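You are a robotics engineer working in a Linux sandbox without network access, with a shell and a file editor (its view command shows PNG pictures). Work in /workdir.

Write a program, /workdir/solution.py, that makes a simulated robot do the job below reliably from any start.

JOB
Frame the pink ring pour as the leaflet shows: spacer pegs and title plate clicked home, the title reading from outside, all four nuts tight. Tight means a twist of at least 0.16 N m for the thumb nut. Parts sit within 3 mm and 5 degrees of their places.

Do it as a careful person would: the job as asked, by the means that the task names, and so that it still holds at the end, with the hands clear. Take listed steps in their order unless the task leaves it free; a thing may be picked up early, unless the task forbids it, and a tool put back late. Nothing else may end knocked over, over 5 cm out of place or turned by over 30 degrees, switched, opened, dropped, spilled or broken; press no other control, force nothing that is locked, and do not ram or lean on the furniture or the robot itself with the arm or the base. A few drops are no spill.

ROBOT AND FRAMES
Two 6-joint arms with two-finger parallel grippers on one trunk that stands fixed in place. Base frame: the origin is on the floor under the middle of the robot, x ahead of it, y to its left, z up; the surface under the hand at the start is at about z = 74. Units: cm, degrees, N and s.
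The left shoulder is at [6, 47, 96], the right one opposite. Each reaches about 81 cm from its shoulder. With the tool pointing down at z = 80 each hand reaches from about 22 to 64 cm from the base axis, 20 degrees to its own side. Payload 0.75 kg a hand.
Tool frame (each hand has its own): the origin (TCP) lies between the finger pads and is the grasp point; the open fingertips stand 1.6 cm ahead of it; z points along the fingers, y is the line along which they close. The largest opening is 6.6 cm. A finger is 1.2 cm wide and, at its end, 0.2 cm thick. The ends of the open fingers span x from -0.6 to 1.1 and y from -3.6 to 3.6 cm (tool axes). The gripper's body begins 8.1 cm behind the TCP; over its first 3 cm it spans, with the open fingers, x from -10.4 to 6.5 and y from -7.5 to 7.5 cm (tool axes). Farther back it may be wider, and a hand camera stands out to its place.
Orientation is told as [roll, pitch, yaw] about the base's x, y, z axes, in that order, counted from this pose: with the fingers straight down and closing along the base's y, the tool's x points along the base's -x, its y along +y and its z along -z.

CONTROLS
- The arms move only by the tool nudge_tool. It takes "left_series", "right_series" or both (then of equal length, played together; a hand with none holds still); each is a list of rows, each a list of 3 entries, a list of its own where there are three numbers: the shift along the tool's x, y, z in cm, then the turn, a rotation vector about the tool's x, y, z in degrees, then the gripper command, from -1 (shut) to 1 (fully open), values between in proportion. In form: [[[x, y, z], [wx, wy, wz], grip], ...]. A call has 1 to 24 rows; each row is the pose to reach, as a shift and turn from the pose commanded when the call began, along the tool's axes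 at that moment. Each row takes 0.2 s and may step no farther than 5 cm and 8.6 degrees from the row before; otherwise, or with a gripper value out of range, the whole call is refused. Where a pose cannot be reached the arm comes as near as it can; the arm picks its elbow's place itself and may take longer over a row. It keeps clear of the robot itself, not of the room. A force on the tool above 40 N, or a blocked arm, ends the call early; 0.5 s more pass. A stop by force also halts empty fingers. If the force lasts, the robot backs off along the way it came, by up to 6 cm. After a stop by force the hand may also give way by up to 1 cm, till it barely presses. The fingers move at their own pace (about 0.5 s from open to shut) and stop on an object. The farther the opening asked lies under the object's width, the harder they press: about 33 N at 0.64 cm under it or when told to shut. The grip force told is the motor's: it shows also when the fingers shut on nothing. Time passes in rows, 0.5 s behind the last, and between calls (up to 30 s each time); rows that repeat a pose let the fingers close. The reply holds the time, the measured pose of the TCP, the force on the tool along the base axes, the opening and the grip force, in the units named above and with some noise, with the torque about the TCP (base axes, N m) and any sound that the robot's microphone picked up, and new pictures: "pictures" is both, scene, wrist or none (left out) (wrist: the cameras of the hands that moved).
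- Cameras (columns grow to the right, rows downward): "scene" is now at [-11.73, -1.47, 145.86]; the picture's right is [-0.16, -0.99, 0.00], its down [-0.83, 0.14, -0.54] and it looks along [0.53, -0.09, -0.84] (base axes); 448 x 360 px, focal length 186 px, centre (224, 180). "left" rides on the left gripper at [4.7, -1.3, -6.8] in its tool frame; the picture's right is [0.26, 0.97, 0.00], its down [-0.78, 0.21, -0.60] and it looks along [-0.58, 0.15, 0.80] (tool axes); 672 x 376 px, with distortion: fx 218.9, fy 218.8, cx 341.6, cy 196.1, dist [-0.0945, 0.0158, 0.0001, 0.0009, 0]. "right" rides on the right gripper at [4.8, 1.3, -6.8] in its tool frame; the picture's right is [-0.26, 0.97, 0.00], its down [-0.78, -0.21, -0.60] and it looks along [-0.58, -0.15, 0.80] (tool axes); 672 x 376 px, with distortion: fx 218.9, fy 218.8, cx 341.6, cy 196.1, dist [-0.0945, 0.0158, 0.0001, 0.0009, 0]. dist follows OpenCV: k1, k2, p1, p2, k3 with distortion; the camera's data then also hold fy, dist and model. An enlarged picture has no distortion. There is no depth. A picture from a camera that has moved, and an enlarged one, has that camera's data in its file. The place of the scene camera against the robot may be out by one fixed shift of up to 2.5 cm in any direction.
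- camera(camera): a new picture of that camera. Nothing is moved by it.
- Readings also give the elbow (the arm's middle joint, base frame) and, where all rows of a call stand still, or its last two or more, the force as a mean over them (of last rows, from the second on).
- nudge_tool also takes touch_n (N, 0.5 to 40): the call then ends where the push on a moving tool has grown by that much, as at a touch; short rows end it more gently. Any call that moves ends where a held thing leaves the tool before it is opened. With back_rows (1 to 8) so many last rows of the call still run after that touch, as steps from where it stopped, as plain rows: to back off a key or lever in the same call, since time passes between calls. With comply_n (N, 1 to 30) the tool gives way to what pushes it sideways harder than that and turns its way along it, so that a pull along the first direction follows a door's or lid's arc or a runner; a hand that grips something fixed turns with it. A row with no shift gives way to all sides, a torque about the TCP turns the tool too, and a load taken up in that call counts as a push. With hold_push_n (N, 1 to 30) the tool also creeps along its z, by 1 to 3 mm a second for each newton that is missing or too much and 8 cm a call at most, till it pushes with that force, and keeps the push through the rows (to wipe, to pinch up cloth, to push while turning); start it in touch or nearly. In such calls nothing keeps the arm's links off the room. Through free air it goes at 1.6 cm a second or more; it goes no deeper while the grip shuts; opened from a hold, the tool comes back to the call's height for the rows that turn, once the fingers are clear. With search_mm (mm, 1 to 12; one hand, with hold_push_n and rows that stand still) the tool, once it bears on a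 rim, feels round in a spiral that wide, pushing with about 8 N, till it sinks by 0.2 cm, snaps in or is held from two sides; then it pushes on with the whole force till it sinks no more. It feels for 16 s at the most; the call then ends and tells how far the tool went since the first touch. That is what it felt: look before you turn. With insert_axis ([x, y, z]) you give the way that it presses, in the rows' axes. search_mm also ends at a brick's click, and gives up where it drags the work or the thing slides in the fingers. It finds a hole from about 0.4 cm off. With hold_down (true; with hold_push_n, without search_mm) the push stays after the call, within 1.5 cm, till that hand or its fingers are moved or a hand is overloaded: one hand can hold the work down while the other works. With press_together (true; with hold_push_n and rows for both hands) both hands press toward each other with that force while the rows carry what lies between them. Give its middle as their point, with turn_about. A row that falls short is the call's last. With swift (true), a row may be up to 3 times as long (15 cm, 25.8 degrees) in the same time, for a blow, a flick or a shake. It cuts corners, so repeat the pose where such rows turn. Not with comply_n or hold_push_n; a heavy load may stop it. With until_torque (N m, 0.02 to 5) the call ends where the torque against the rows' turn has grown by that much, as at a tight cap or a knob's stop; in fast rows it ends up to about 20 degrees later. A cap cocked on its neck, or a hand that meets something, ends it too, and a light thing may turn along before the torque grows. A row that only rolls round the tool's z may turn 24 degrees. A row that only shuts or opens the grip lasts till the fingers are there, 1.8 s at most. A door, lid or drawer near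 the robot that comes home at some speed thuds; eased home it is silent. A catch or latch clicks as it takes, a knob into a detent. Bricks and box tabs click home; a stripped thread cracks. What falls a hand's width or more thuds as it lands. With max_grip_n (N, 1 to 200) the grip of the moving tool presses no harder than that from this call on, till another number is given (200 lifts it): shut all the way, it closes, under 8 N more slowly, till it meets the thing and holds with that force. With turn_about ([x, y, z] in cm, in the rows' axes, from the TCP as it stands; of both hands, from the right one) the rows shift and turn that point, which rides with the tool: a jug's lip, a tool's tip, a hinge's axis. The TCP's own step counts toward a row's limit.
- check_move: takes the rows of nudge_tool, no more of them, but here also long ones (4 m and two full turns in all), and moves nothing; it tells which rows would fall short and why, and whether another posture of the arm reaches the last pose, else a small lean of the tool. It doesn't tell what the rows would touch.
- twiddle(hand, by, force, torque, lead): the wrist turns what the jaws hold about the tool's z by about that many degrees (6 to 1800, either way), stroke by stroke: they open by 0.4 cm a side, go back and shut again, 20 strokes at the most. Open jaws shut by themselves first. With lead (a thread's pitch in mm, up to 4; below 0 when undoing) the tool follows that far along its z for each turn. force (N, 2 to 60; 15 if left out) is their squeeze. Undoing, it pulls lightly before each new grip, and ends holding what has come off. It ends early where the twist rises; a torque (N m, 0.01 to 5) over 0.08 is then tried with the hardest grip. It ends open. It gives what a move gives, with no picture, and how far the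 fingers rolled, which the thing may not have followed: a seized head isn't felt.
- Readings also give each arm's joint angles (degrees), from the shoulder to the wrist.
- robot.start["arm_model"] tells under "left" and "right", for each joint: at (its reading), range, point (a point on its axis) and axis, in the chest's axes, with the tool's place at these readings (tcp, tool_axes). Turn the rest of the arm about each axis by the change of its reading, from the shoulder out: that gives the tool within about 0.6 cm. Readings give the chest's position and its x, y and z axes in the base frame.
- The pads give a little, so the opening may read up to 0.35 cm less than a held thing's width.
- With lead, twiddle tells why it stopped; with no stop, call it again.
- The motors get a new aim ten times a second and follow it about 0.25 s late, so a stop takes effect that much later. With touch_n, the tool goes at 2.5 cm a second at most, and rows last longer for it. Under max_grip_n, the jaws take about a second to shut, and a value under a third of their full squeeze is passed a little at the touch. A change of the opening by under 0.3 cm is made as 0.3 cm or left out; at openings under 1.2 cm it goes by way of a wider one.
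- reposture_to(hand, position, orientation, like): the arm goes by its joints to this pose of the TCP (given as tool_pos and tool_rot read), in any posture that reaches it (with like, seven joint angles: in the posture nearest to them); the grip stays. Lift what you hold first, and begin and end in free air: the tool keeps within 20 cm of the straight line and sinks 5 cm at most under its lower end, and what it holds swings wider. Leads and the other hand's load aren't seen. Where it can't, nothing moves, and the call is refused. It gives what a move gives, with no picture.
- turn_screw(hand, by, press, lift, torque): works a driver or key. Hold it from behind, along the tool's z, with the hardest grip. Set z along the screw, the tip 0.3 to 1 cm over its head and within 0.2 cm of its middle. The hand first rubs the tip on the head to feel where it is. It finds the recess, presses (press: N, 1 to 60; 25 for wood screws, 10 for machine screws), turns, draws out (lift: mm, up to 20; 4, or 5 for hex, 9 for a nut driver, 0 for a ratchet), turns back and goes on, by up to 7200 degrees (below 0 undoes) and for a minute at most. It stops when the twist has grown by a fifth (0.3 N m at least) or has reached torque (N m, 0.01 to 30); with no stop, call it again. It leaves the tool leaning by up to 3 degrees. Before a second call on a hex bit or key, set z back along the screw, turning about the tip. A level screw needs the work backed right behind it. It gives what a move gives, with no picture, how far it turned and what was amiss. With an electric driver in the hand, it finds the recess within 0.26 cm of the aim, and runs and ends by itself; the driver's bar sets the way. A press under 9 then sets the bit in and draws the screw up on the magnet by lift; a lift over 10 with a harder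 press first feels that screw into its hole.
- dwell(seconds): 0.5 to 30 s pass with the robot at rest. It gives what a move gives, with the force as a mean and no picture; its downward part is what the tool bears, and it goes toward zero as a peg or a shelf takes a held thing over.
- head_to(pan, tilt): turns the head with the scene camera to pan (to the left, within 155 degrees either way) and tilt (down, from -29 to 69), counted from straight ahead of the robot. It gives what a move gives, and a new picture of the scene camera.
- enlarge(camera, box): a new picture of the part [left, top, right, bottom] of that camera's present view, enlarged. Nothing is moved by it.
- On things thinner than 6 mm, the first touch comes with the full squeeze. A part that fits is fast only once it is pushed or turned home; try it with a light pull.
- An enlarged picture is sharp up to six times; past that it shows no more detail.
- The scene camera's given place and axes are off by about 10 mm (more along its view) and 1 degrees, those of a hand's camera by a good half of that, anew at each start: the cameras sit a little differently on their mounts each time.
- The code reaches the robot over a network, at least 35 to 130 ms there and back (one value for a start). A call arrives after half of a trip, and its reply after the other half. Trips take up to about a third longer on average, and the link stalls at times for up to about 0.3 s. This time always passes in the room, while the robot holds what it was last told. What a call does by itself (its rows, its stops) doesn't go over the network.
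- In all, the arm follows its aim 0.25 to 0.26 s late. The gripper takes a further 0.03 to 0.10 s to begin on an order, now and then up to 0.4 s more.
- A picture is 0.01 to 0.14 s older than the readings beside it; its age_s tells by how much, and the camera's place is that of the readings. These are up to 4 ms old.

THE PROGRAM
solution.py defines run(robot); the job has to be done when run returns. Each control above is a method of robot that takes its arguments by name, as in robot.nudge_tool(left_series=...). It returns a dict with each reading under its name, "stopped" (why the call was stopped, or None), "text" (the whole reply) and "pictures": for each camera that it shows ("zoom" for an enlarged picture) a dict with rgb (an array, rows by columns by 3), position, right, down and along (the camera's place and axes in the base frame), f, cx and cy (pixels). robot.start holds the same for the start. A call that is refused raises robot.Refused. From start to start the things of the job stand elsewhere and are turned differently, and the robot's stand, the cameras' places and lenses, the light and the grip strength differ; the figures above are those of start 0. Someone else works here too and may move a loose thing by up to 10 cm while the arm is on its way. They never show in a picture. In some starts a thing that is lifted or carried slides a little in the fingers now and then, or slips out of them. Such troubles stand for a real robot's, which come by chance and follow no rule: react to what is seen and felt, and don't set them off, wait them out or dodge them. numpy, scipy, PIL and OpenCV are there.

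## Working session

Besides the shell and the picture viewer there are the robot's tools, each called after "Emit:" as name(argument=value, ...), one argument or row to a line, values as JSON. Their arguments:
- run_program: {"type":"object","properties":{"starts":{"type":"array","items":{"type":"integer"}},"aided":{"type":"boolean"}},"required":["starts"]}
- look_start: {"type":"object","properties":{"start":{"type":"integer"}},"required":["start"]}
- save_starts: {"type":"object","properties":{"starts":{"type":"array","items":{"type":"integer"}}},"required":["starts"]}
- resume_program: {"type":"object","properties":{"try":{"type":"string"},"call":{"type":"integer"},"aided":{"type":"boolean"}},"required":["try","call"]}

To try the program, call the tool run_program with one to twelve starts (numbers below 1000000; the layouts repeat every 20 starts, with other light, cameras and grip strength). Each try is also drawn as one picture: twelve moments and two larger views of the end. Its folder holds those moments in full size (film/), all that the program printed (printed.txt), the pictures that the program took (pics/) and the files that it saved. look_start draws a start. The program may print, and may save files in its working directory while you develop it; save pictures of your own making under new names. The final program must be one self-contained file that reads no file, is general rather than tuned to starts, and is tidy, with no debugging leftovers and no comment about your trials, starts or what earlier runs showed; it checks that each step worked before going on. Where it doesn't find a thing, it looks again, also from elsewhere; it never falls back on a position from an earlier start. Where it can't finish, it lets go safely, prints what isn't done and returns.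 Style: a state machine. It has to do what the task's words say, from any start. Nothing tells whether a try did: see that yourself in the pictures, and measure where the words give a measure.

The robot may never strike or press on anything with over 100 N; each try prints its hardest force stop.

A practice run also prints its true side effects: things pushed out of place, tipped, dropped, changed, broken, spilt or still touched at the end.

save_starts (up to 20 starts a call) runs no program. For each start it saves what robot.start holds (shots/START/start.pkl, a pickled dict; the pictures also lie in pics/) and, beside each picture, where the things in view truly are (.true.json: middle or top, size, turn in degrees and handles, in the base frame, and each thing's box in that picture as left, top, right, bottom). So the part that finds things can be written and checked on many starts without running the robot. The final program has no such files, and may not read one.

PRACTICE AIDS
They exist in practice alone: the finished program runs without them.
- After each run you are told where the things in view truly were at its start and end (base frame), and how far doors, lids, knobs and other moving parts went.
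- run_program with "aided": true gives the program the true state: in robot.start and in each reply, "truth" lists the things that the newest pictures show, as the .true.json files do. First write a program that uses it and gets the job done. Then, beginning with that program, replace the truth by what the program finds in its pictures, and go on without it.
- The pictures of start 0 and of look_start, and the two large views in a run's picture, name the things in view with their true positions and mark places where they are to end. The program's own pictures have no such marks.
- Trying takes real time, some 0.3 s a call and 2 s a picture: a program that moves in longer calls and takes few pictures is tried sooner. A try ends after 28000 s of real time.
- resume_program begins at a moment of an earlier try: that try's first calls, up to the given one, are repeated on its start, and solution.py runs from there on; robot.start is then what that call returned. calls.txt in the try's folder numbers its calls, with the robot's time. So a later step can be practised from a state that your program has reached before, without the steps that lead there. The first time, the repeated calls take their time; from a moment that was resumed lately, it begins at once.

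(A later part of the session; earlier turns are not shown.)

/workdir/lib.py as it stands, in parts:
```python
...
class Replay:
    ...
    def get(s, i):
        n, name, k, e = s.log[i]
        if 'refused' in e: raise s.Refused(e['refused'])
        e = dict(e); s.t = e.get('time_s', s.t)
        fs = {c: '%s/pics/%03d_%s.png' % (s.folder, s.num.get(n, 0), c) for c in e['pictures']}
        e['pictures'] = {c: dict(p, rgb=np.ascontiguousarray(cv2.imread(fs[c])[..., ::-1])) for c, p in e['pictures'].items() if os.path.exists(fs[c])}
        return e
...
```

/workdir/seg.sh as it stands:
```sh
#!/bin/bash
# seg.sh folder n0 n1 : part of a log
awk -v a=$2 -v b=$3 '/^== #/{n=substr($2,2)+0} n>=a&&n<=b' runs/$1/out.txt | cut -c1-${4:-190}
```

View /workdir/v/a.png

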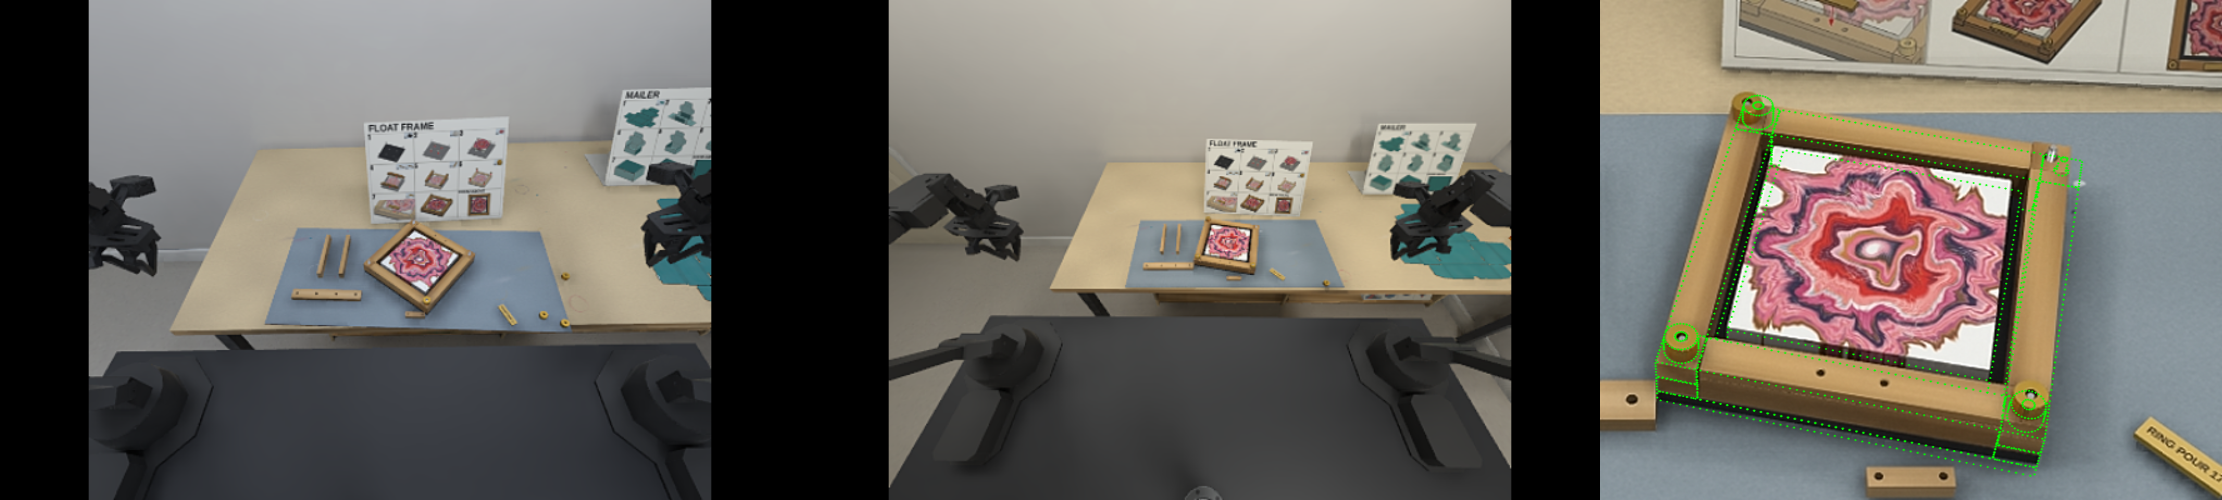

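```bash
cd /workdir && cat > an46.py <<'E'
import re,glob,numpy as np,sys
for f in sorted(glob.glob('runs/%s_start*/out.txt'%sys.argv[1])):
    out=[];last=None
    for l in open(f):
        if 'turn_frame' in l and l.startswith('=='): out.append('|')
        m=re.match(r'\s+grip .*s (left|right) \[(.*?)\]',l)
        if m: out.append(m.group(1)[0].upper()+'(%s)'%','.join('%g'%float(v) for v in m.group(2).split()[:2]))
        m=re.match(r'\s+watch #\d+ (\w+) \[(.*?)\]',l)
        if m: last=np.array(m.group(2).split(),float); ok=m.group(1)
        m=re.match(r'\s+lead #\d+ (\w+) want \[(.*?)\] w ([\d.]+)',l)
        if m:
            w=np.array(m.group(2).split(),float); d=last-w
            out.append('%s%.0f:%.1f,%.1f,%.0f/%s'%('' if m.group(1)=='True' else '!',last[3],d[0],d[1],(d[3]+180)%360-180,m.group(3)[1:4]))
    print(f[5:-8],' '.join(out))
E
python3 an46.py 053
```

```text
053_start47 | R(-9.8,-6) -6:-0.3,0.2,3/.36 -24:0.0,0.0,-0/.36 -38:0.2,0.0,1/.38 -55:-0.0,0.1,-0/.38 -70:-0.1,0.2,0/.38 -74:-0.2,0.2,0/.38 | L(-9.8,-2.5) -79:0.3,0.1,3/.38 -93:0.7,0.2,4/.47 -104:1.1,0.8,1/.50 -104:1.0,0.6,1/.48 -105:0.2,0.2,-0/.47 | R(9.8,0) -110:-0.4,0.0,4/.34 -121:-0.6,0.3,9/.56 !-135:-0.0,0.9,10/.01 | R(9.8,0) -139:-0.1,-0.0,3/.34 -156:-0.5,0.5,1/.34 -169:-0.2,0.5,3/.43 175:0.1,0.3,3/.52 !175:0.7,1.1,10/.52 | R(9.8,2.5) 172:-0.1,0.4,4/.34 167:0.1,0.9,2/.39 166:-0.2,0.4,1/.41 | R(-4.5,9.8) 161:-0.6,-0.2,3/.34 150:-0.7,-0.3,7/.52 !146:-0.8,-1.0,19/.37 | R(-4.5,9.8) 143:-0.1,-0.6,6/.39 !122:0.9,-0.4,0/.02 | R(-9.8,2.5)
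053_start51 | L(-9.8,2.5) -6:0.1,0.2,2/.36 -22:0.2,0.2,2/.36 -38:0.2,0.2,2/.40 -53:0.4,-0.0,2/.48 -71:0.0,0.0,0/.48 -86:0.0,-0.0,0/.48 -91:1.1,1.4,-0/.44 -95:-0.3,0.3,-5/.36 -92:-0.4,-0.1,-2/.36 | L(2.5,-9.8) -93:-0.9,-0.9,-1/.32 -94:-0.6,-0.7,-2/.32 -99:0.7,0.4,2/.32 -112:1.5,1.2,4/.32 -128:0.4,0.8,4/.40 -144:0.7,0.9,4/.48 -160:0.2,0.3,4/.64 -180:0.0,-0.1,0/.64 174:-0.0,1.0,-6/.48 174:-0.8,0.3,-6/.32 177:-0.4,-0.4,-3/.32 179:-0.3,-0.4,-1/.32 | L(9.8,-2.5) 178:-0.5,-1.0,-1/.32 175:-1.0,-1.3,-5/.36 178:0.1,0.1,-1/.40 178:-0.1,-0.2,-1/.40 170:1.4,1.3,7/.32 152:1.6,1.3,5/.32 138:1.0,0.9,7/.48 119:0.6,0.6,4/.60 99:-0.6,-0.2,-1/.60 83:-0.3,-0.0,-0/.60 !83:-0.3,-0.0,4/.60 | L(4.5,9.8) 78:0.6,0.7,3/.32 64:0.4,0.8,4/.40 60:0.5,0.5,-0/.40 60:0.1,0.1,0/.40 60:0.2,0.1,0/.40 60:0.2,0.1,-0/.40 60:-0.0,-0.1,-0/.36 | R(-4.5,-9.8) 59:-0.2,-1.1,1/.32 59:0.3,-0.7,1/.32 58:0.3,-0.2,0/.32 58:0.1,-0.1,-0/.32 58:0.1,0.1,-0/.36 46:-0.5,0.9,3/.40 29:-0.8,1.2,2/.40 13:-0.7,0.2,1/.48 -1:-0.6,-0.1,3/.56 -20:-0.3,-0.2,1/.60 -28:-0.0,-0.1,0/.60 | L(-9.8,0) -33:0.2,0.4,3/.36 -47:0.7,0.9,4/.48 -66:0.1,0.2,1/.48 -73:1.0,1.0,2/.52 -75:0.8,0.7,-0/.52 -75:0.4,0.2,-0/.48 | L(-9.8,-4.5) -77:-0.7,-0.8,-1/.36 -82:-1.3,-1.1,-6/.40 !-73:-1.3,-0.3,-11/.72 | L(-9.8,-4.5) -69:-0.6,-0.3,-4/.36 -58:-0.7,-1.0,-8/.56 !-41:-0.1,-1.6,-6/.80 | L(-9.8,4.5) -38:-0.2,-0.1,-3/.36 -23:-1.0,-1.0,-4/.40 -8:-0.9,-0.8,-4/.52 -1:0.7,0.5,-1/.56 3:0.0,0.3,3/.48 3:0.0,0.3,3/.40
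053_start52 | L(-9.8,2.5) -7:0.0,0.3,2/.35 -23:0.4,0.3,2/.38 -38:0.1,0.2,3/.44 -56:-0.1,0.1,0/.44 -71:0.1,0.0,0/.44 -87:0.0,-0.0,-0/.44 -91:1.2,1.4,0/.44 -95:-0.6,-0.0,-4/.38 -93:-0.3,-0.0,-2/.35 | L(0,-9.8) -93:-0.9,-0.8,-1/.32 -94:-0.4,-0.7,-2/.32 -100:0.5,0.1,0/.32 -112:1.4,1.0,5/.32 -127:0.8,0.8,6/.44 -147:0.4,0.3,2/.46 -164:-0.1,0.1,-0/.46 -179:0.3,0.0,1/.49 !-179:0.3,0.0,17/.49 | L(2.5,-9.8) 177:0.4,0.0,3/.32 168:1.2,0.6,4/.41 164:0.9,0.8,0/.44 162:0.3,0.5,-1/.38 162:-0.9,-0.6,-2/.35 162:-0.9,-0.6,-2/.32 162:-0.9,-0.6,-2/.32 | L(0,-9.8) 162:-0.9,-1.1,0/.32 160:-0.8,-0.6,-2/.32 161:-0.1,-0.1,-1/.32 167:-0.1,0.9,-2/.32 179:0.8,2.0,-6/.52 -161:-1.2,-1.0,-2/.55 !-146:-0.6,-0.6,-3/.67 | L(-9.8,-4.5) -142:-0.3,0.3,-4/.35 !-133:-0.4,2.3,-11/.67 | L(-9.8,-2.5) -130:-0.1,0.9,-5/.41 !-109:1.6,1.2,0/.93 | R(9.8,-4.5) | L(0,-9.8) -124:0.0,1.0,1/.32 -121:0.7,0.2,-0/.32 -110:-0.4,-1.3,-4/.32 -100:-0.2,-1.8,-9/.52 !-97:-0.2,-1.6,-6/.70 | L(-2.5,-9.8) -97:-0.2,-1.1,-4/.32 -96:-0.5,-1.1,-5/.41 -95:-0.6,-0.8,-3/.49 -93:-0.6,-0.5,-2/.55 | L(-9.8,-2.5) -89:-0.4,-0.1,-5/.41 -75:-0.8,-0.7,-6/.55 !-59:-1.0,-1.2,-6/.73 | L(-9.8,0) -58:-0.2,-0.3,-7/.44 !-58:-0.6,-0.7,-22/.22 | L(-9.8,0) -58:-0.7,-0.7,-0/.35 -58:-1.2,-0.8,-8/.46 !-45:-0.7,-0.3,-10/.84 | L(-9.8,0) -40:-0.1,0.0,-3/.35 -26:-0.6,-1.0,-5/.44 -12:-0.2,-1.2,-7/.64 !-3:0.0,-0.5,-2/.70
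053_start56 | R(-9.8,-6) -0:-0.5,-0.2,0/.35 -5:0.1,0.6,3/.35 -21:-0.2,0.5,3/.41 -39:-0.3,0.3,1/.48 -54:0.1,0.2,1/.49 -68:0.2,-0.2,2/.51 -75:-0.0,-0.1,-0/.50 | L(-9.8,-4.5) -80:0.4,0.1,3/.35 -89:0.8,1.2,1/.36 -91:0.4,0.1,-1/.36 | R(9.8,0) -90:0.1,-1.2,0/.31 -90:0.5,-0.3,0/.32 -103:-0.6,1.4,3/.33 -119:-0.6,0.6,3/.39 -134:-0.6,0.4,4/.49 -153:-0.2,-0.0,1/.51 -165:0.4,0.2,-0/.51 -169:0.2,-0.5,-4/.43 -169:0.1,-0.5,-4/.34 -168:0.1,-0.6,-3/.32 | R(-2.5,9.8) -168:-0.5,-0.8,1/.32 -167:-0.1,-0.3,2/.33 -177:-1.0,0.5,7/.48 163:-0.6,0.3,3/.55 146:-0.5,-0.1,2/.62 !129:-0.2,0.1,1/.66 | R(-4.5,9.8) 125:-0.5,0.3,4/.34 107:-0.9,0.7,2/.36 96:-0.6,0.8,7/.53 74:-0.4,0.2,1/.58 58:0.1,-0.1,1/.58 45:-0.0,-0.1,-0/.60 | R(-9.8,-4.5) 41:-0.6,0.2,3/.36 29:-0.9,0.9,6/.49 9:-0.7,0.4,1/.51 -0:0.4,0.2,-0/.51 -2:0.2,-0.6,-2/.48 -2:0.1,-0.6,-2/.44 -2:0.1,-0.6,-2/.39
053_start59 | L(-9.8,2.5) -6:0.3,-0.1,2/.38 -22:0.2,0.2,1/.38 -39:0.1,0.2,0/.38 -53:0.2,0.1,2/.43 -69:0.1,0.0,1/.45 -87:0.1,0.2,-0/.45 -91:1.0,1.2,-1/.41 -92:-0.1,0.2,-2/.38 -91:-0.1,0.1,-1/.38 | L(-2.5,-9.8) -92:-0.8,-0.9,-1/.32 -93:-0.6,-0.8,-2/.32 -97:0.8,0.6,2/.32 -108:1.4,1.3,6/.34 -121:1.2,1.0,8/.59 -144:0.0,0.2,1/.59 -160:-0.3,-0.2,0/.61 -177:0.3,0.1,-1/.61 -179:1.4,1.6,1/.59 174:-0.9,-0.1,-6/.45 174:-0.0,0.8,-6/.32 178:-0.9,-0.6,-2/.32 178:-0.9,-0.7,-2/.32 | L(9.8,4.5) 177:-0.9,-0.8,-1/.32 177:-0.2,-0.5,-1/.32 177:0.2,0.0,-0/.32 169:1.0,1.0,3/.32 153:0.6,1.0,3/.34 137:0.4,0.8,2/.38 119:-0.1,0.1,1/.39 103:0.0,0.5,0/.39 88:0.1,0.3,1/.41 72:-0.2,0.1,-0/.41 59:0.1,0.6,-1/.39 57:-0.7,0.1,-3/.34 57:-0.4,0.5,-3/.32 59:-0.2,-0.2,-1/.32 | R(-9.8,0) 60:-0.2,0.6,0/.36 60:-0.4,0.3,0/.36 61:-0.4,0.3,1/.36 | R(-6,-9.8) 61:-0.1,-1.1,1/.32 60:0.4,-0.4,0/.32 61:0.2,-0.5,1/.36 61:-0.0,-0.1,1/.38 60:-0.1,0.0,0/.38 55:-0.8,0.5,3/.47 38:-0.8,1.0,2/.48 23:-0.9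,0.4,3/.56 5:-0.5,-0.0,0/.57 -10:-0.4,0.0,2/.63 !-26:-0.4,0.1,1/.65 | L(-9.8,0) -30:0.1,0.3,3/.36 -43:1.0,0.9,6/.48 -57:1.2,1.2,6/.61 !-71:0.4,0.5,4/.74 | L(-9.8,0) -71:0.8,1.0,1/.36 -73:0.7,0.5,2/.36 -73:0.7,0.4,2/.36 -73:0.7,0.4,2/.41 | L(-9.8,-2.5) -75:-0.8,-0.8,-1/.36 -78:-1.4,-1.2,-3/.38 -79:-0.7,-0.3,-4/.43 -79:-0.6,-0.1,-4/.48 | L(-9.8,-2.5) -83:0.2,0.5,3/.38 -89:0.5,0.5,1/.38 -89:0.6,0.5,1/.38 -89:0.6,0.5,1/.39 | L(-2.5,-9.8) -93:0.5,0.7,4/.34 -105:0.3,0.2,0/.36 | L(0,-9.8) -100:-0.4,-0.1,-2/.34 -87:-0.2,-0.8,-5/.38 -77:0.6,-0.5,-2/.48 -75:0.3,-0.1,-0/.48 | L(-9.8,0) -76:-0.5,0.8,-0/.36 -72:0.1,-0.3,-4/.38 -61:-0.4,-1.0,-1/.41 -58:0.0,-0.1,2/.36 | L(-9.8,0) -58:-0.6,0.7,-0/.36 -55:0.0,-0.2,-1/.36 -41:-0.3,-1.0,-3/.39 !-41:-0.3,-1.0,-11/.70 | L(-9.8,0) -38:-0.6,-0.8,-4/.36 -32:-0.6,-0.6,-2/.38 -32:-0.6,-0.6,-2/.41 -32:-0.6,-0.6,-2/.45 | L(-9.8,0) -29:-0.6,-0.4,-4/.36 -21:-0.6,-1.2,-6/.48 -20:-0.6,-1.2,-5/.63 !-20:-0.5,-1.1,-5/.77 | L(-9.8,0) -18:-0.3,-0.6,-6/.39 -5:-0.3,-1.1,-5/.52 !-5:-0.3,-1.1,-5/.65 !-3:-0.3,-1.0,-3/.75 | L(-9.8,2.5) 0:-0.6,-0.9,-4/.38 9:0.1,-1.2,-6/.50 14:0.0,-0.2,-1/.56 | L(0,9.8) 13:-0.7,0.7,-1/.32 14:-0.2,0.0,-1/.32
053_start60 | R(-9.8,-6) -6:-0.1,0.2,2/.34 -20:-0.2,0.6,4/.43 -40:0.2,0.0,0/.43 -56:-0.1,-0.2,-0/.43 -71:-0.1,0.0,0/.43 -86:-0.2,0.2,0/.43 -91:-0.1,0.1,-0/.43 | R(9.8,0) -95:-0.4,-0.1,4/.34 -113:-0.4,0.2,1/.37 -126:-0.4,0.4,3/.43 -142:-0.5,0.5,4/.53 -159:-0.1,-0.0,2/.59 -177:-0.1,-0.0,-0/.59 180:0.0,0.0,0/.62 | R(0,9.8) 179:0.2,0.4,-1/.30 178:0.2,0.1,-1/.34 179:0.1,-0.1,-1/.34 | R(2.5,9.8) 179:-0.7,-0.8,1/.34 179:0.1,-0.2,1/.34 179:0.1,0.1,0/.34 168:-0.4,1.2,6/.43 148:-0.4,0.3,2/.50 132:-0.0,-0.2,1/.50 116:0.1,0.1,1/.53 101:0.0,0.5,2/.62 84:0.1,0.0,0/.62 68:0.1,-0.0,0/.62 !60:0.1,0.1,1/.66 | R(-9.8,-4.5) 55:-0.7,-0.0,3/.37 43:-0.7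,0.1,7/.56 21:-0.7,1.1,2/.56 !10:-1.0,1.0,7/.75 | R(-2.5,-9.8) 8:-1.0,0.4,5/.37 0:-0.3,0.5,1/.40 0:-0.3,0.4,1/.40
053_start61 | L(-9.8,2.5) 0:-0.8,-0.6,-1/.36 5:0.5,0.0,-3/.36 23:0.2,0.0,-2/.40 39:-0.0,-0.1,-1/.44 56:-0.1,-0.1,-0/.44 72:-0.1,0.0,-0/.44 76:-0.0,-0.1,-0/.44 | L(9.8,0) 79:-0.3,0.1,-4/.32 91:0.0,0.8,0/.32 93:0.5,0.5,2/.32 92:0.4,0.1,1/.32 92:0.3,0.1,1/.32 92:0.3,0.1,1/.32 | L(9.8,2.5) 91:-0.3,-1.0,-0/.32 89:-0.8,-0.8,-3/.32 92:0.1,0.2,0/.32 92:0.2,-0.0,0/.32 100:-0.2,1.1,-4/.36 117:-0.3,0.0,-2/.40 132:-0.3,-0.2,-2/.48 149:-0.2,-0.3,-1/.48 165:-0.1,-0.2,-1/.52 165:-0.1,-0.2,-0/.52 | L(9.8,0) 160:0.1,0.6,3/.32 143:0.4,0.4,2/.32 127:-0.1,0.3,1/.36 111:-0.0,-0.0,2/.40 105:0.5,1.5,-1/.40 103:-0.4,-0.4,-2/.36 104:-0.1,0.2,-2/.32 105:-0.1,-0.2,-1/.32 | L(2.5,9.8) 103:-0.5,-0.9,-2/.32 102:-0.4,-0.8,-2/.32 104:0.1,0.0,-0/.32 98:0.5,0.4,2/.32 88:1.2,1.6,6/.32 71:0.3,0.7,5/.44 52:0.1,0.3,1/.48 36:0.0,0.1,1/.48 20:-0.1,0.0,0/.48 15:0.5,1.5,-1/.48 11:-0.6,0.2,-5/.36 13:-0.4,-0.3,-3/.32 14:-0.3,0.0,-2/.32 | L(-9.8,2.5) 12:-0.6,-0.8,-1/.36 11:-0.4,-0.8,-3/.36 13:0.0,-0.3,-1/.36 8:0.4,0.6,2/.36 -4:1.4,1.7,6/.36 -24:-0.0,0.4,2/.40 -41:-0.0,0.2,1/.44 -58:-0.2,0.1,0/.44 -74:-0.2,-0.1,0/.44 -77:0.0,0.8,-3/.40 -76:-0.2,0.2,-2/.36 -75:-0.1,0.1,-1/.36 | L(-4.5,-9.8) -77:-0.4,-0.8,-1/.32 -79:-0.6,-1.1,-3/.32 -77:0.0,-0.4,-2/.40 -70:0.3,0.6,-2/.44 -53:-0.1,0.0,-0/.48 -37:0.1,0.2,-0/.48 -23:0.0,0.0,-1/.48 -7:0.1,0.2,-0/.48 1:0.8,0.7,0/.52 3:1.0,1.0,2/.52 3:0.1,0.4,2/.48
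053_start62 | R(-9.8,-6) -6:-0.1,0.1,2/.34 -24:-0.2,0.1,0/.34 -39:0.1,0.1,1/.38 -55:-0.1,0.2,0/.38 -71:-0.0,-0.1,0/.38 -75:0.0,0.0,0/.38 | L(-9.8,-4.5) -80:0.2,0.1,2/.34 -90:0.7,1.0,0/.34 -91:0.7,0.2,0/.34 -90:0.6,0.2,0/.34 -90:0.3,0.0,1/.34 | R(9.8,0) -89:0.1,-1.1,0/.31 -89:0.4,-0.5,-0/.31 -102:-0.3,1.5,3/.34 -117:-0.6,0.6,3/.38 -132:-0.5,0.5,3/.48 -150:-0.2,-0.0,0/.48 -164:-0.0,0.0,1/.51 -168:0.4,0.1,-2/.48 -168:0.2,-0.2,-2/.41 | R(-2.5,9.8) -166:-0.6,-0.7,1/.31 -166:-0.1,-0.3,2/.34 -173:-0.7,-0.2,7/.51 167:-0.5,0.7,2/.54 148:0.0,-0.2,-0/.54 133:-0.2,0.0,0/.54 117:-0.2,0.3,1/.57 101:0.0,-0.1,1/.57 84:-0.0,-0.1,-0/.57 68:-0.0,-0.0,0/.57 53:-0.1,0.1,0/.57 48:-0.0,0.1,0/.57 | R(-9.8,-4.5) 43:-0.4,-0.1,4/.38 26:-0.9,0.9,3/.41 14:-1.2,1.1,7/.57 -0:0.2,0.2,0/.61 -1:0.2,-0.3,-1/.61
053_start64 | R(-9.8,-6) -4:0.1,0.3,3/.35 -20:-0.3,0.8,4/.41 -38:0.3,0.2,1/.46 -54:-0.1,0.2,1/.49 -70:-0.3,0.2,0/.46 -82:-0.2,0.3,-0/.46 | L(-9.8,-6) -88:0.2,0.2,2/.35 -104:0.5,0.2,1/.35 -104:1.8,1.7,1/.35 -106:-0.6,-0.5,-1/.35 -106:-0.6,-0.5,-1/.35 | R(9.8,0) -104:-0.5,-0.6,1/.30 -106:0.1,0.1,3/.32 -123:-0.2,0.7,2/.35 -139:-0.3,0.4,1/.38 -152:-0.5,0.4,4/.49 -172:-0.1,0.0,0/.49 179:0.4,0.1,-1/.49 177:0.0,-0.2,-2/.44 | R(-2.5,9.8) 179:-0.5,-0.8,1/.32 178:-0.1,-0.4,5/.38 161:-0.5,0.9,3/.44 144:-0.4,0.4,2/.46 127:-0.2,0.1,1/.49 114:-0.3,0.5,3/.55 96:-0.1,-0.2,1/.58 80:-0.1,-0.1,-0/.58 64:0.0,-0.1,-0/.58 48:0.2,-0.2,-0/.58 44:-0.1,-0.0,-0/.58 | R(-4.5,-9.8) 40:-0.3,-0.5,3/.32 24:-0.9,0.6,3/.38 12:-1.5,0.8,7/.58 !-5:-1.1,0.5,5/.72 | R(-2.5,-9.8) -9:-0.7,0.3,4/.32 !-29:0.8,-1.7,0/.86 | R(0,-9.8)
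053_start66 | R(-9.8,-6) -6:-0.1,0.2,2/.34 -22:-0.3,0.3,2/.38 -38:0.3,0.1,2/.42 -54:0.0,0.2,1/.46 -68:-0.1,0.6,2/.50 -70:-0.1,0.4,0/.50 | L(-9.8,-4.5) -76:0.1,0.4,2/.34 -92:0.2,0.0,1/.38 -104:0.5,0.6,1/.38 -106:0.7,0.5,-1/.38 -105:0.4,0.3,-0/.34 | R(9.8,-2.5) -105:-0.5,-0.6,0/.30 -111:0.3,0.5,3/.34 -127:-0.2,0.7,2/.34 -143:-0.3,0.2,2/.38 -160:-0.0,-0.1,0/.38 -176:0.2,0.2,1/.42 180:0.4,0.3,-0/.46 180:0.0,-0.0,-0/.42 -180:-0.2,0.0,0/.42 | R(0,9.8) -177:-0.6,-0.7,1/.30 -177:0.1,-0.1,1/.34 -178:0.0,-0.0,0/.34 173:-0.7,0.7,7/.46 !162:-1.4,0.7,11/.89 | R(-6,9.8) 156:-0.6,-0.1,3/.34 !147:-0.4,-2.1,10/.65 | R(-9.8,4.5) 143:0.0,-1.1,4/.38 !135:-0.4,-3.2,12/.77 | R(-9.8,4.5) 136:-0.1,-1.0,1/.34 136:0.3,-0.9,1/.38 126:-0.1,1.0,3/.42 110:-0.9,1.3,2/.42 95:-0.5,0.2,3/.54 78:-0.7,0.2,2/.61 61:-0.3,0.1,1/.61 45:-0.3,0.0,0/.61 45:-0.3,0.1,-0/.61 | R(-9.8,-4.5) 43:-0.1,0.0,6/.42 25:-0.9,1.2,3/.46 !16:-1.3,1.4,9/.73 | R(-9.8,-4.5) 13:-1.0,0.7,4/.38 7:-0.6,1.6,7/.54 1:-0.3,0.2,1/.54
053_start75 
053_start98 | L(-9.8,2.5) 0:-0.7,-0.5,-0/.35 -6:0.4,0.1,1/.35 -19:0.8,0.7,4/.40 -33:0.7,0.6,6/.53 -54:0.1,0.0,1/.53 -69:-0.1,0.2,1/.57 -86:-0.0,-0.1,1/.60 -90:1.2,1.3,0/.57 -94:-0.5,-0.1,-4/.49 -94:-0.2,0.4,-3/.40 -93:-0.5,0.1,-3/.35 -92:-0.6,-0.2,-2/.35 | L(2.5,-9.8) -93:-0.8,-0.9,-1/.33 -93:-0.4,-0.6,-1/.33 -98:0.8,0.7,2/.33 -109:1.0,1.5,6/.38 -123:0.4,1.0,7/.57 -144:0.0,0.3,2/.64 -161:-0.0,0.3,0/.64 !-176:0.1,-0.1,1/.66 | L(9.8,-2.5) -176:0.4,1.0,1/.33 -175:0.5,0.7,2/.33 -177:0.1,0.5,2/.38 -178:0.3,0.8,2/.40 -178:0.2,0.3,2/.42 | L(9.8,-6) -180:-0.5,-0.9,-1/.33 179:-1.0,-1.3,-3/.33 180:-0.2,-0.2,-2/.40 180:-0.2,-0.4,-2/.46 171:1.4,1.1,5/.35 !159:2.8,2.0,9/.38 | L(9.8,2.5) 160:0.9,0.8,0/.33 159:-0.1,1.1,4/.33 146:-0.5,0.9,6/.49 125:-0.2,0.4,1/.53 110:-0.1,0.2,0/.53 94:-0.0,0.1,0/.53 90:0.5,1.4,0/.53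 88:-0.2,-0.1,-2/.46 87:-0.6,-0.7,-3/.40 87:-0.2,0.2,-3/.33 89:-0.1,-0.2,-1/.33 | L(4.5,9.8) 87:-0.5,-1.0,-1/.33 83:-1.1,-1.2,-5/.38 85:-0.5,-0.6,-3/.44 86:-0.0,-0.2,-2/.51 87:-0.0,-0.0,-0/.53 81:0.9,1.1,5/.42 !71:2.5,1.8,11/.33 | L(-6,9.8) 72:0.9,0.8,-0/.33 !70:1.9,2.1,3/.33 | L(-9.8,4.5) 70:0.7,0.9,-0/.35 68:0.7,1.0,3/.35 55:-1.2,0.4,5/.42 37:-1.2,0.9,3/.53 22:-0.3,0.8,4/.64 !4:0.3,0.8,2/.71 | L(-9.8,2.5) 1:0.0,0.5,4/.38 -10:0.8,1.3,8/.57 !-30:0.8,1.0,4/.66 | L(-9.8,0) -33:0.4,1.0,4/.38 -37:1.2,1.7,8/.57 !-37:1.2,1.6,8/.77 !-41:0.6,0.8,4/.95 | L(-9.8,4.5) -37:0.1,-0.5,-4/.40 -23:-0.8,-1.0,-5/.51 !-10:-1.1,-1.3,-6/.66 | L(-9.8,4.5) -5:-0.4,-0.3,-2/.35 -3:-0.4,-0.4,-3/.42 -3:-0.4,-0.5,-3/.49 -2:-0.3,-0.5,-2/.55
```

```bash
cd /workdir && ./seg.sh 053_start75 60 222 | cut -c1-200; python3 - <<'E'
from lib import *
r=Replay('runs/053_start75')
print([(e[0],e[1][:3],e[2].get('camera')) for e in r.log if 100<=e[0]<=222 and e[1] in('camera','enlarge')])
E
```

```text
== #64 104s insert
  watch #68 True [51.72  3.91 75.77  0.28  0.  ] 0.0s
  locate #68 [51.77  3.95 75.84  0.38  0.08] d [0.06 0.04 0.06 0.06 0.06 0.1 ]
  examine spacer peg #68 q 0.99 [47.58  8.09 77.99 15.71  0.34] (was [47.4   8.   78.5  15.26  0.09]) 0.4s
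  held #68 True [   0.3     0.05    1.53  -87.25 -149.      6.19] w 2.42
    bring #69 h 1.35 -> 1.15 F [-2.4  3.   0.4]
  lineup 1.13 #70 tip [47.51  8.08 77.71] miss [ 0.01 -0.02 -0.22] rot [ 0.1  -0.27 -0.25] F [-2.4  2.8  1.3] w 2.42
    bring #71 h 0.75 -> 0.91 F [ 0.7 -0.6  2. ]
    rub #72 r 0.22 tip [47.6   7.99 77.21] F [-4.7  5.3  3.6]
    #75 122s nudge_tool: heard: snap
== #78 127s verify
  watch #80 True [51.7   3.92 75.77  0.34  0.  ] 0.0s
  locate #80 [51.73  3.95 75.83  0.4   0.09] d [0.03 0.03 0.06 0.09 0.01 0.07]
  examine spacer peg #81 q 0.96 [47.44  8.16 76.65  0.4   0.21] (was [47.45  8.16 76.64  0.4   0.09]) 0.4s
  measured #81 spacer peg [-0.   -0.01  0.02  0.    0.21] fast True
== #81 127s choose
  plan 0.5s back [51.7   3.92 75.77  0.34  0.  ] seat 3 stay True
== #81 127s take
  examine spacer peg #84 q 0.99 [41.15 42.62 75.79  0.5   0.43] (was [41.02 42.58 76.17  0.14  0.  ]) 0.4s
  grasp left #89 tip [41.13 42.65 75.26] miss [-0.02  0.01 -0.05] rot [-0.14  0.05  0.05] F [-0.4  0.5  0.1] w 2.44
== #90 142s insert
  watch #95 True [51.69  3.92 75.77  0.31  0.  ] 0.0s
  locate #95 [51.76  3.96 75.77  0.33  0.16] d [ 0.07  0.04 -0.    0.16  0.02  0.02]
  held #95 True [   0.09    0.04    1.09 -118.29 -118.3    16.14] w 2.42
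    bring #96 h 1.74 -> 1.82 F [-5.7  7.5  1.6]
  lineup 0.86 #106 tip [47.51 -0.34 76.89] miss [ 0.    0.   -0.19] rot [ 0.25 -0.13  0.18] F [0.  0.4 1.4] w 2.42
    bring #107 h 0.75 -> 0.86 F [-1.   1.2  1.8]
    rub #108 r 0.22 tip [47.54 -0.38 76.59] F [ 1.8 -1.8  7.2]
    #111 172s nudge_tool: heard: snap
== #114 177s verify
  watch #116 True [51.66  3.92 75.77  0.26  0.  ] 0.0s
  locate #116 [51.71  3.94 75.77  0.25  0.13] d [ 0.05  0.02 -0.01  0.13  0.01 -0.01]
  examine spacer peg #117 q 0.90 [47.5  -0.36 76.66  0.28  2.79] (was [47.48 -0.33 76.56  0.25  0.13]) 0.4s
  measured #117 spacer peg [ 0.02 -0.02  0.1   0.03  2.68] fast True
== #117 177s choose
  plan 0.4s back [51.66  3.92 75.77  0.26  0.  ] seat 1 stay True
== #117 177s take
  examine spacer peg #120 q 0.97 [36.87 33.96 76.3   0.14  0.42] (was [36.84 33.97 76.17  0.14  0.  ]) 0.4s
  grasp left #126 tip [36.96 33.95 75.73] miss [ 0.09 -0.01 -0.02] rot [-0.05 -0.12  0.28] F [0.7 0.8 4. ] w 2.46
== #127 193s insert
    #128 199s nudge_tool: stopped in row 24 (left hand): the held thing left the tool; the commanded pose is now the measured one
insert: the left arm was stopped: stopped in row 24 (left hand): the held thing left the tool; the commanded pose is now the measured one
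== #128 199s recover
== #132 204s verify
  watch #135 True [51.7   3.92 75.77  0.35  0.  ] 0.1s
  locate #135 [51.74  3.89 75.89  0.54  0.5 ] d [ 0.03 -0.03  0.12  0.43  0.26  0.18]
  examine spacer peg #136 q 0.93 [56.8   7.15 77.29  2.02 32.97] (was [55.95  8.18 76.71  0.54  0.5 ]) 0.4s
  measured #136 spacer peg [ 0.84 -1.03  0.59  1.48 32.54] fast False
== #136 206s verify
  watch #139 True [51.71  3.92 75.77  0.36  0.  ] 0.0s
  locate #139 [51.75  3.93 75.84  0.39  0.12] d [ 0.04  0.01  0.07 -0.05 -0.11  0.04]
  examine spacer peg #140 q 0.90 [56.81  7.15 77.31  0.84 33.06] (was [55.97  8.21 76.65  0.39  0.12]) 0.4s
  measured #140 spacer peg [ 0.83 -1.06  0.66  0.45 33.11] fast False
== #140 210s choose
  plan 0.4s back [51.71  3.92 75.77  0.36  0.  ] seat 1 stay True
== #140 210s take
  examine spacer peg #143 q 0.91 [38.8  23.46 76.31  0.35  0.34] (was [39.27 23.57 76.17  0.14  0.  ]) 0.4s
  grasp left #148 tip [38.75 23.42 75.85] miss [-0.05 -0.05  0.07] rot [-0.01 -0.13 -0.05] F [-0.2  1.6  2.4] w 2.44
== #149 223s insert
  watch #154 True [51.71  3.92 75.77  0.34  0.  ] 0.1s
  locate #154 [51.69  3.8  75.86  0.42  0.8 ] d [-0.02 -0.12  0.09  0.71 -0.35  0.08]
  held #154 True [  0.37   0.05   1.2    0.15 164.45  -0.63] w 2.44
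    bring #155 h 1.71 -> 2.04 F [-5.7  5.5  2.3]
  lineup 0.43 #165 tip [55.89  8.09 76.76] miss [-0.06 -0.02  0.14] rot [ 0.17  0.17 -0.14] F [-5.9  5.2  5.7] w 2.44
    bring #166 h 0.75 -> 0.64 F [ 9.9 -5.9 -2.9]
    rub #167 r 0.22 tip [55.99  7.91 76.9 ] F [ 2.6 -0.8  3.1]
    #171 256s nudge_tool: heard: snap
== #174 261s verify
  watch #176 True [51.67  3.9  75.77  0.35  0.  ] 0.1s
  locate #176 [51.64  3.8  75.86  0.48  0.77] d [-0.03 -0.1   0.08  0.69 -0.34  0.14]
  examine spacer peg #177 q 1.00 [55.84  8.1  76.78  0.47  1.39] (was [55.85  8.08 76.73  0.48  0.77]) 0.5s
  measured #177 spacer peg [-0.01  0.03  0.04 -0.    0.72] fast True
== #177 261s choose
  plan 0.3s back [51.67  3.9  75.77  0.35  0.  ] seat 0 stay True
== #177 261s take
== #177 261s relay
  best_spot 0.0s spacer peg inf None
  examine spacer peg #180 q 1.00 [55.8   8.17 76.76  1.99  1.34] (was [56.81  7.15 77.31  0.84 33.06]) 0.5s
relay: no spacer peg can be brought to its seat
== #180 266s recover
== #181 267s survey
  watch #183 True [51.68  3.9  75.77  0.3   0.  ] 0.1s
  survey 3.1s spacer peg [55.8  8.2  2. ]; picture [54.6 27.4  0.3]; upper rail [ 53.8 -28.9   0.2]; upper rail [ 53.8 -17.7   0.2]; drilled rail [ 53.8 -23.3   0.2]; lower rail [ 53.8 -12.1
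== #186 271s choose
  plan 0.3s back [51.68  3.9  75.77  0.3   0.  ] seat 0 stay True
== #186 271s take
  examine spacer peg #189 q 1.00 [58.31  4.74 77.28  5.05 32.55] (was [58.63  4.95 77.27  0.15  0.  ]) 0.5s
== #189 280s choose
  plan 0.4s back [51.68  3.9  75.77  0.3   0.  ] seat 0 stay True
== #189 280s take
  examine spacer peg #192 q 0.89 [55.83  8.19 76.71  2.    1.18] (was [55.8   8.17 76.76  1.99  1.34]) 0.5s
  grasp left #202 tip [55.88  8.19 76.39] miss [-0.12 -0.01  0.38] rot [ 0.27  0.93 -0.19] F [-4.7  3.4  4.9] w 2.42
== #203 299s insert
  watch #207 False [51.68  3.9  75.77  0.3   0.  ] 4.3s
  locate #207 [51.68  3.9  75.77  0.3   0.  ] d [0. 0. 0. 0. 0. 0.]
  examine spacer peg #207 q 0.94 [ 55.97  -0.13  78.3  -44.24  16.47] (was [ 55.96  -0.21  78.33 -44.57   0.26]) 0.3s
  held #207 True [   0.18    0.06    1.31   -0.84 -165.69    0.28] w 2.42
    bring #208 h 1.38 -> 2.71 F [-6.4  7.7 -1.1]
    #209 310s nudge_tool: left hand out of reach, approached as far as the arm can: row 1 (row 1: joint 2 at its end (1 is at the shoulder); short by 1.3 cm and 1.0 degrees)
insert: the left arm was stopped: out of reach
== #209 310s recover
    #210 312s nudge_tool: heard: pop
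  held #214 True [   0.12    0.05    1.33   -0.87 -165.65   -0.15] w 2.44
    bring #215 h 1.15 -> 1.16 F [-1.6  3.2  2.2]
  lineup 0.20 #218 tip [37.84 15.35 76.08] miss [-0.   -0.05 -0.08] rot [-0.3   0.03 -0.15] F [-1.4  2.4  1.8] w 2.44
    bring #219 h -0.30 -> -0.01 F [-2.8  3.  10. ]
== #221 327s survey
  watch #223 False [51.68  3.9  75.77  0.3   0.  ] 4.9s
survey: the frame is not to be seen
[(115, 'cam', 'left'), (116, 'enl', 'scene'), (117, 'enl', 'left'), (119, 'cam', 'left'), (120, 'enl', 'left'), (134, 'cam', 'left'), (135, 'enl', 'scene'), (136, 'enl', 'left'), (138, 'cam', 'left'), (139, 'enl', 'scene'), (140, 'enl', 'left'), (142, 'cam', 'left'), (143, 'enl', 'left'), (152, 'cam', 'left'), (153, 'enl', 'left'), (154, 'enl', 'scene'), (175, 'cam', 'left'), (176, 'enl', 'scene'), (177, 'enl', 'left'), (179, 'cam', 'left'), (180, 'enl', 'left'), (183, 'enl', 'scene'), (184, 'enl', 'scene'), (185, 'enl', 'scene'), (186, 'enl', 'scene'), (188, 'cam', 'left'), (189, 'enl', 'left'), (191, 'cam', 'left'), (192, 'enl', 'left'), (205, 'cam', 'left'), (206, 'enl', 'left'), (207, 'enl', 'scene'), (213, 'cam', 'left'), (214, 'enl', 'left')]
```

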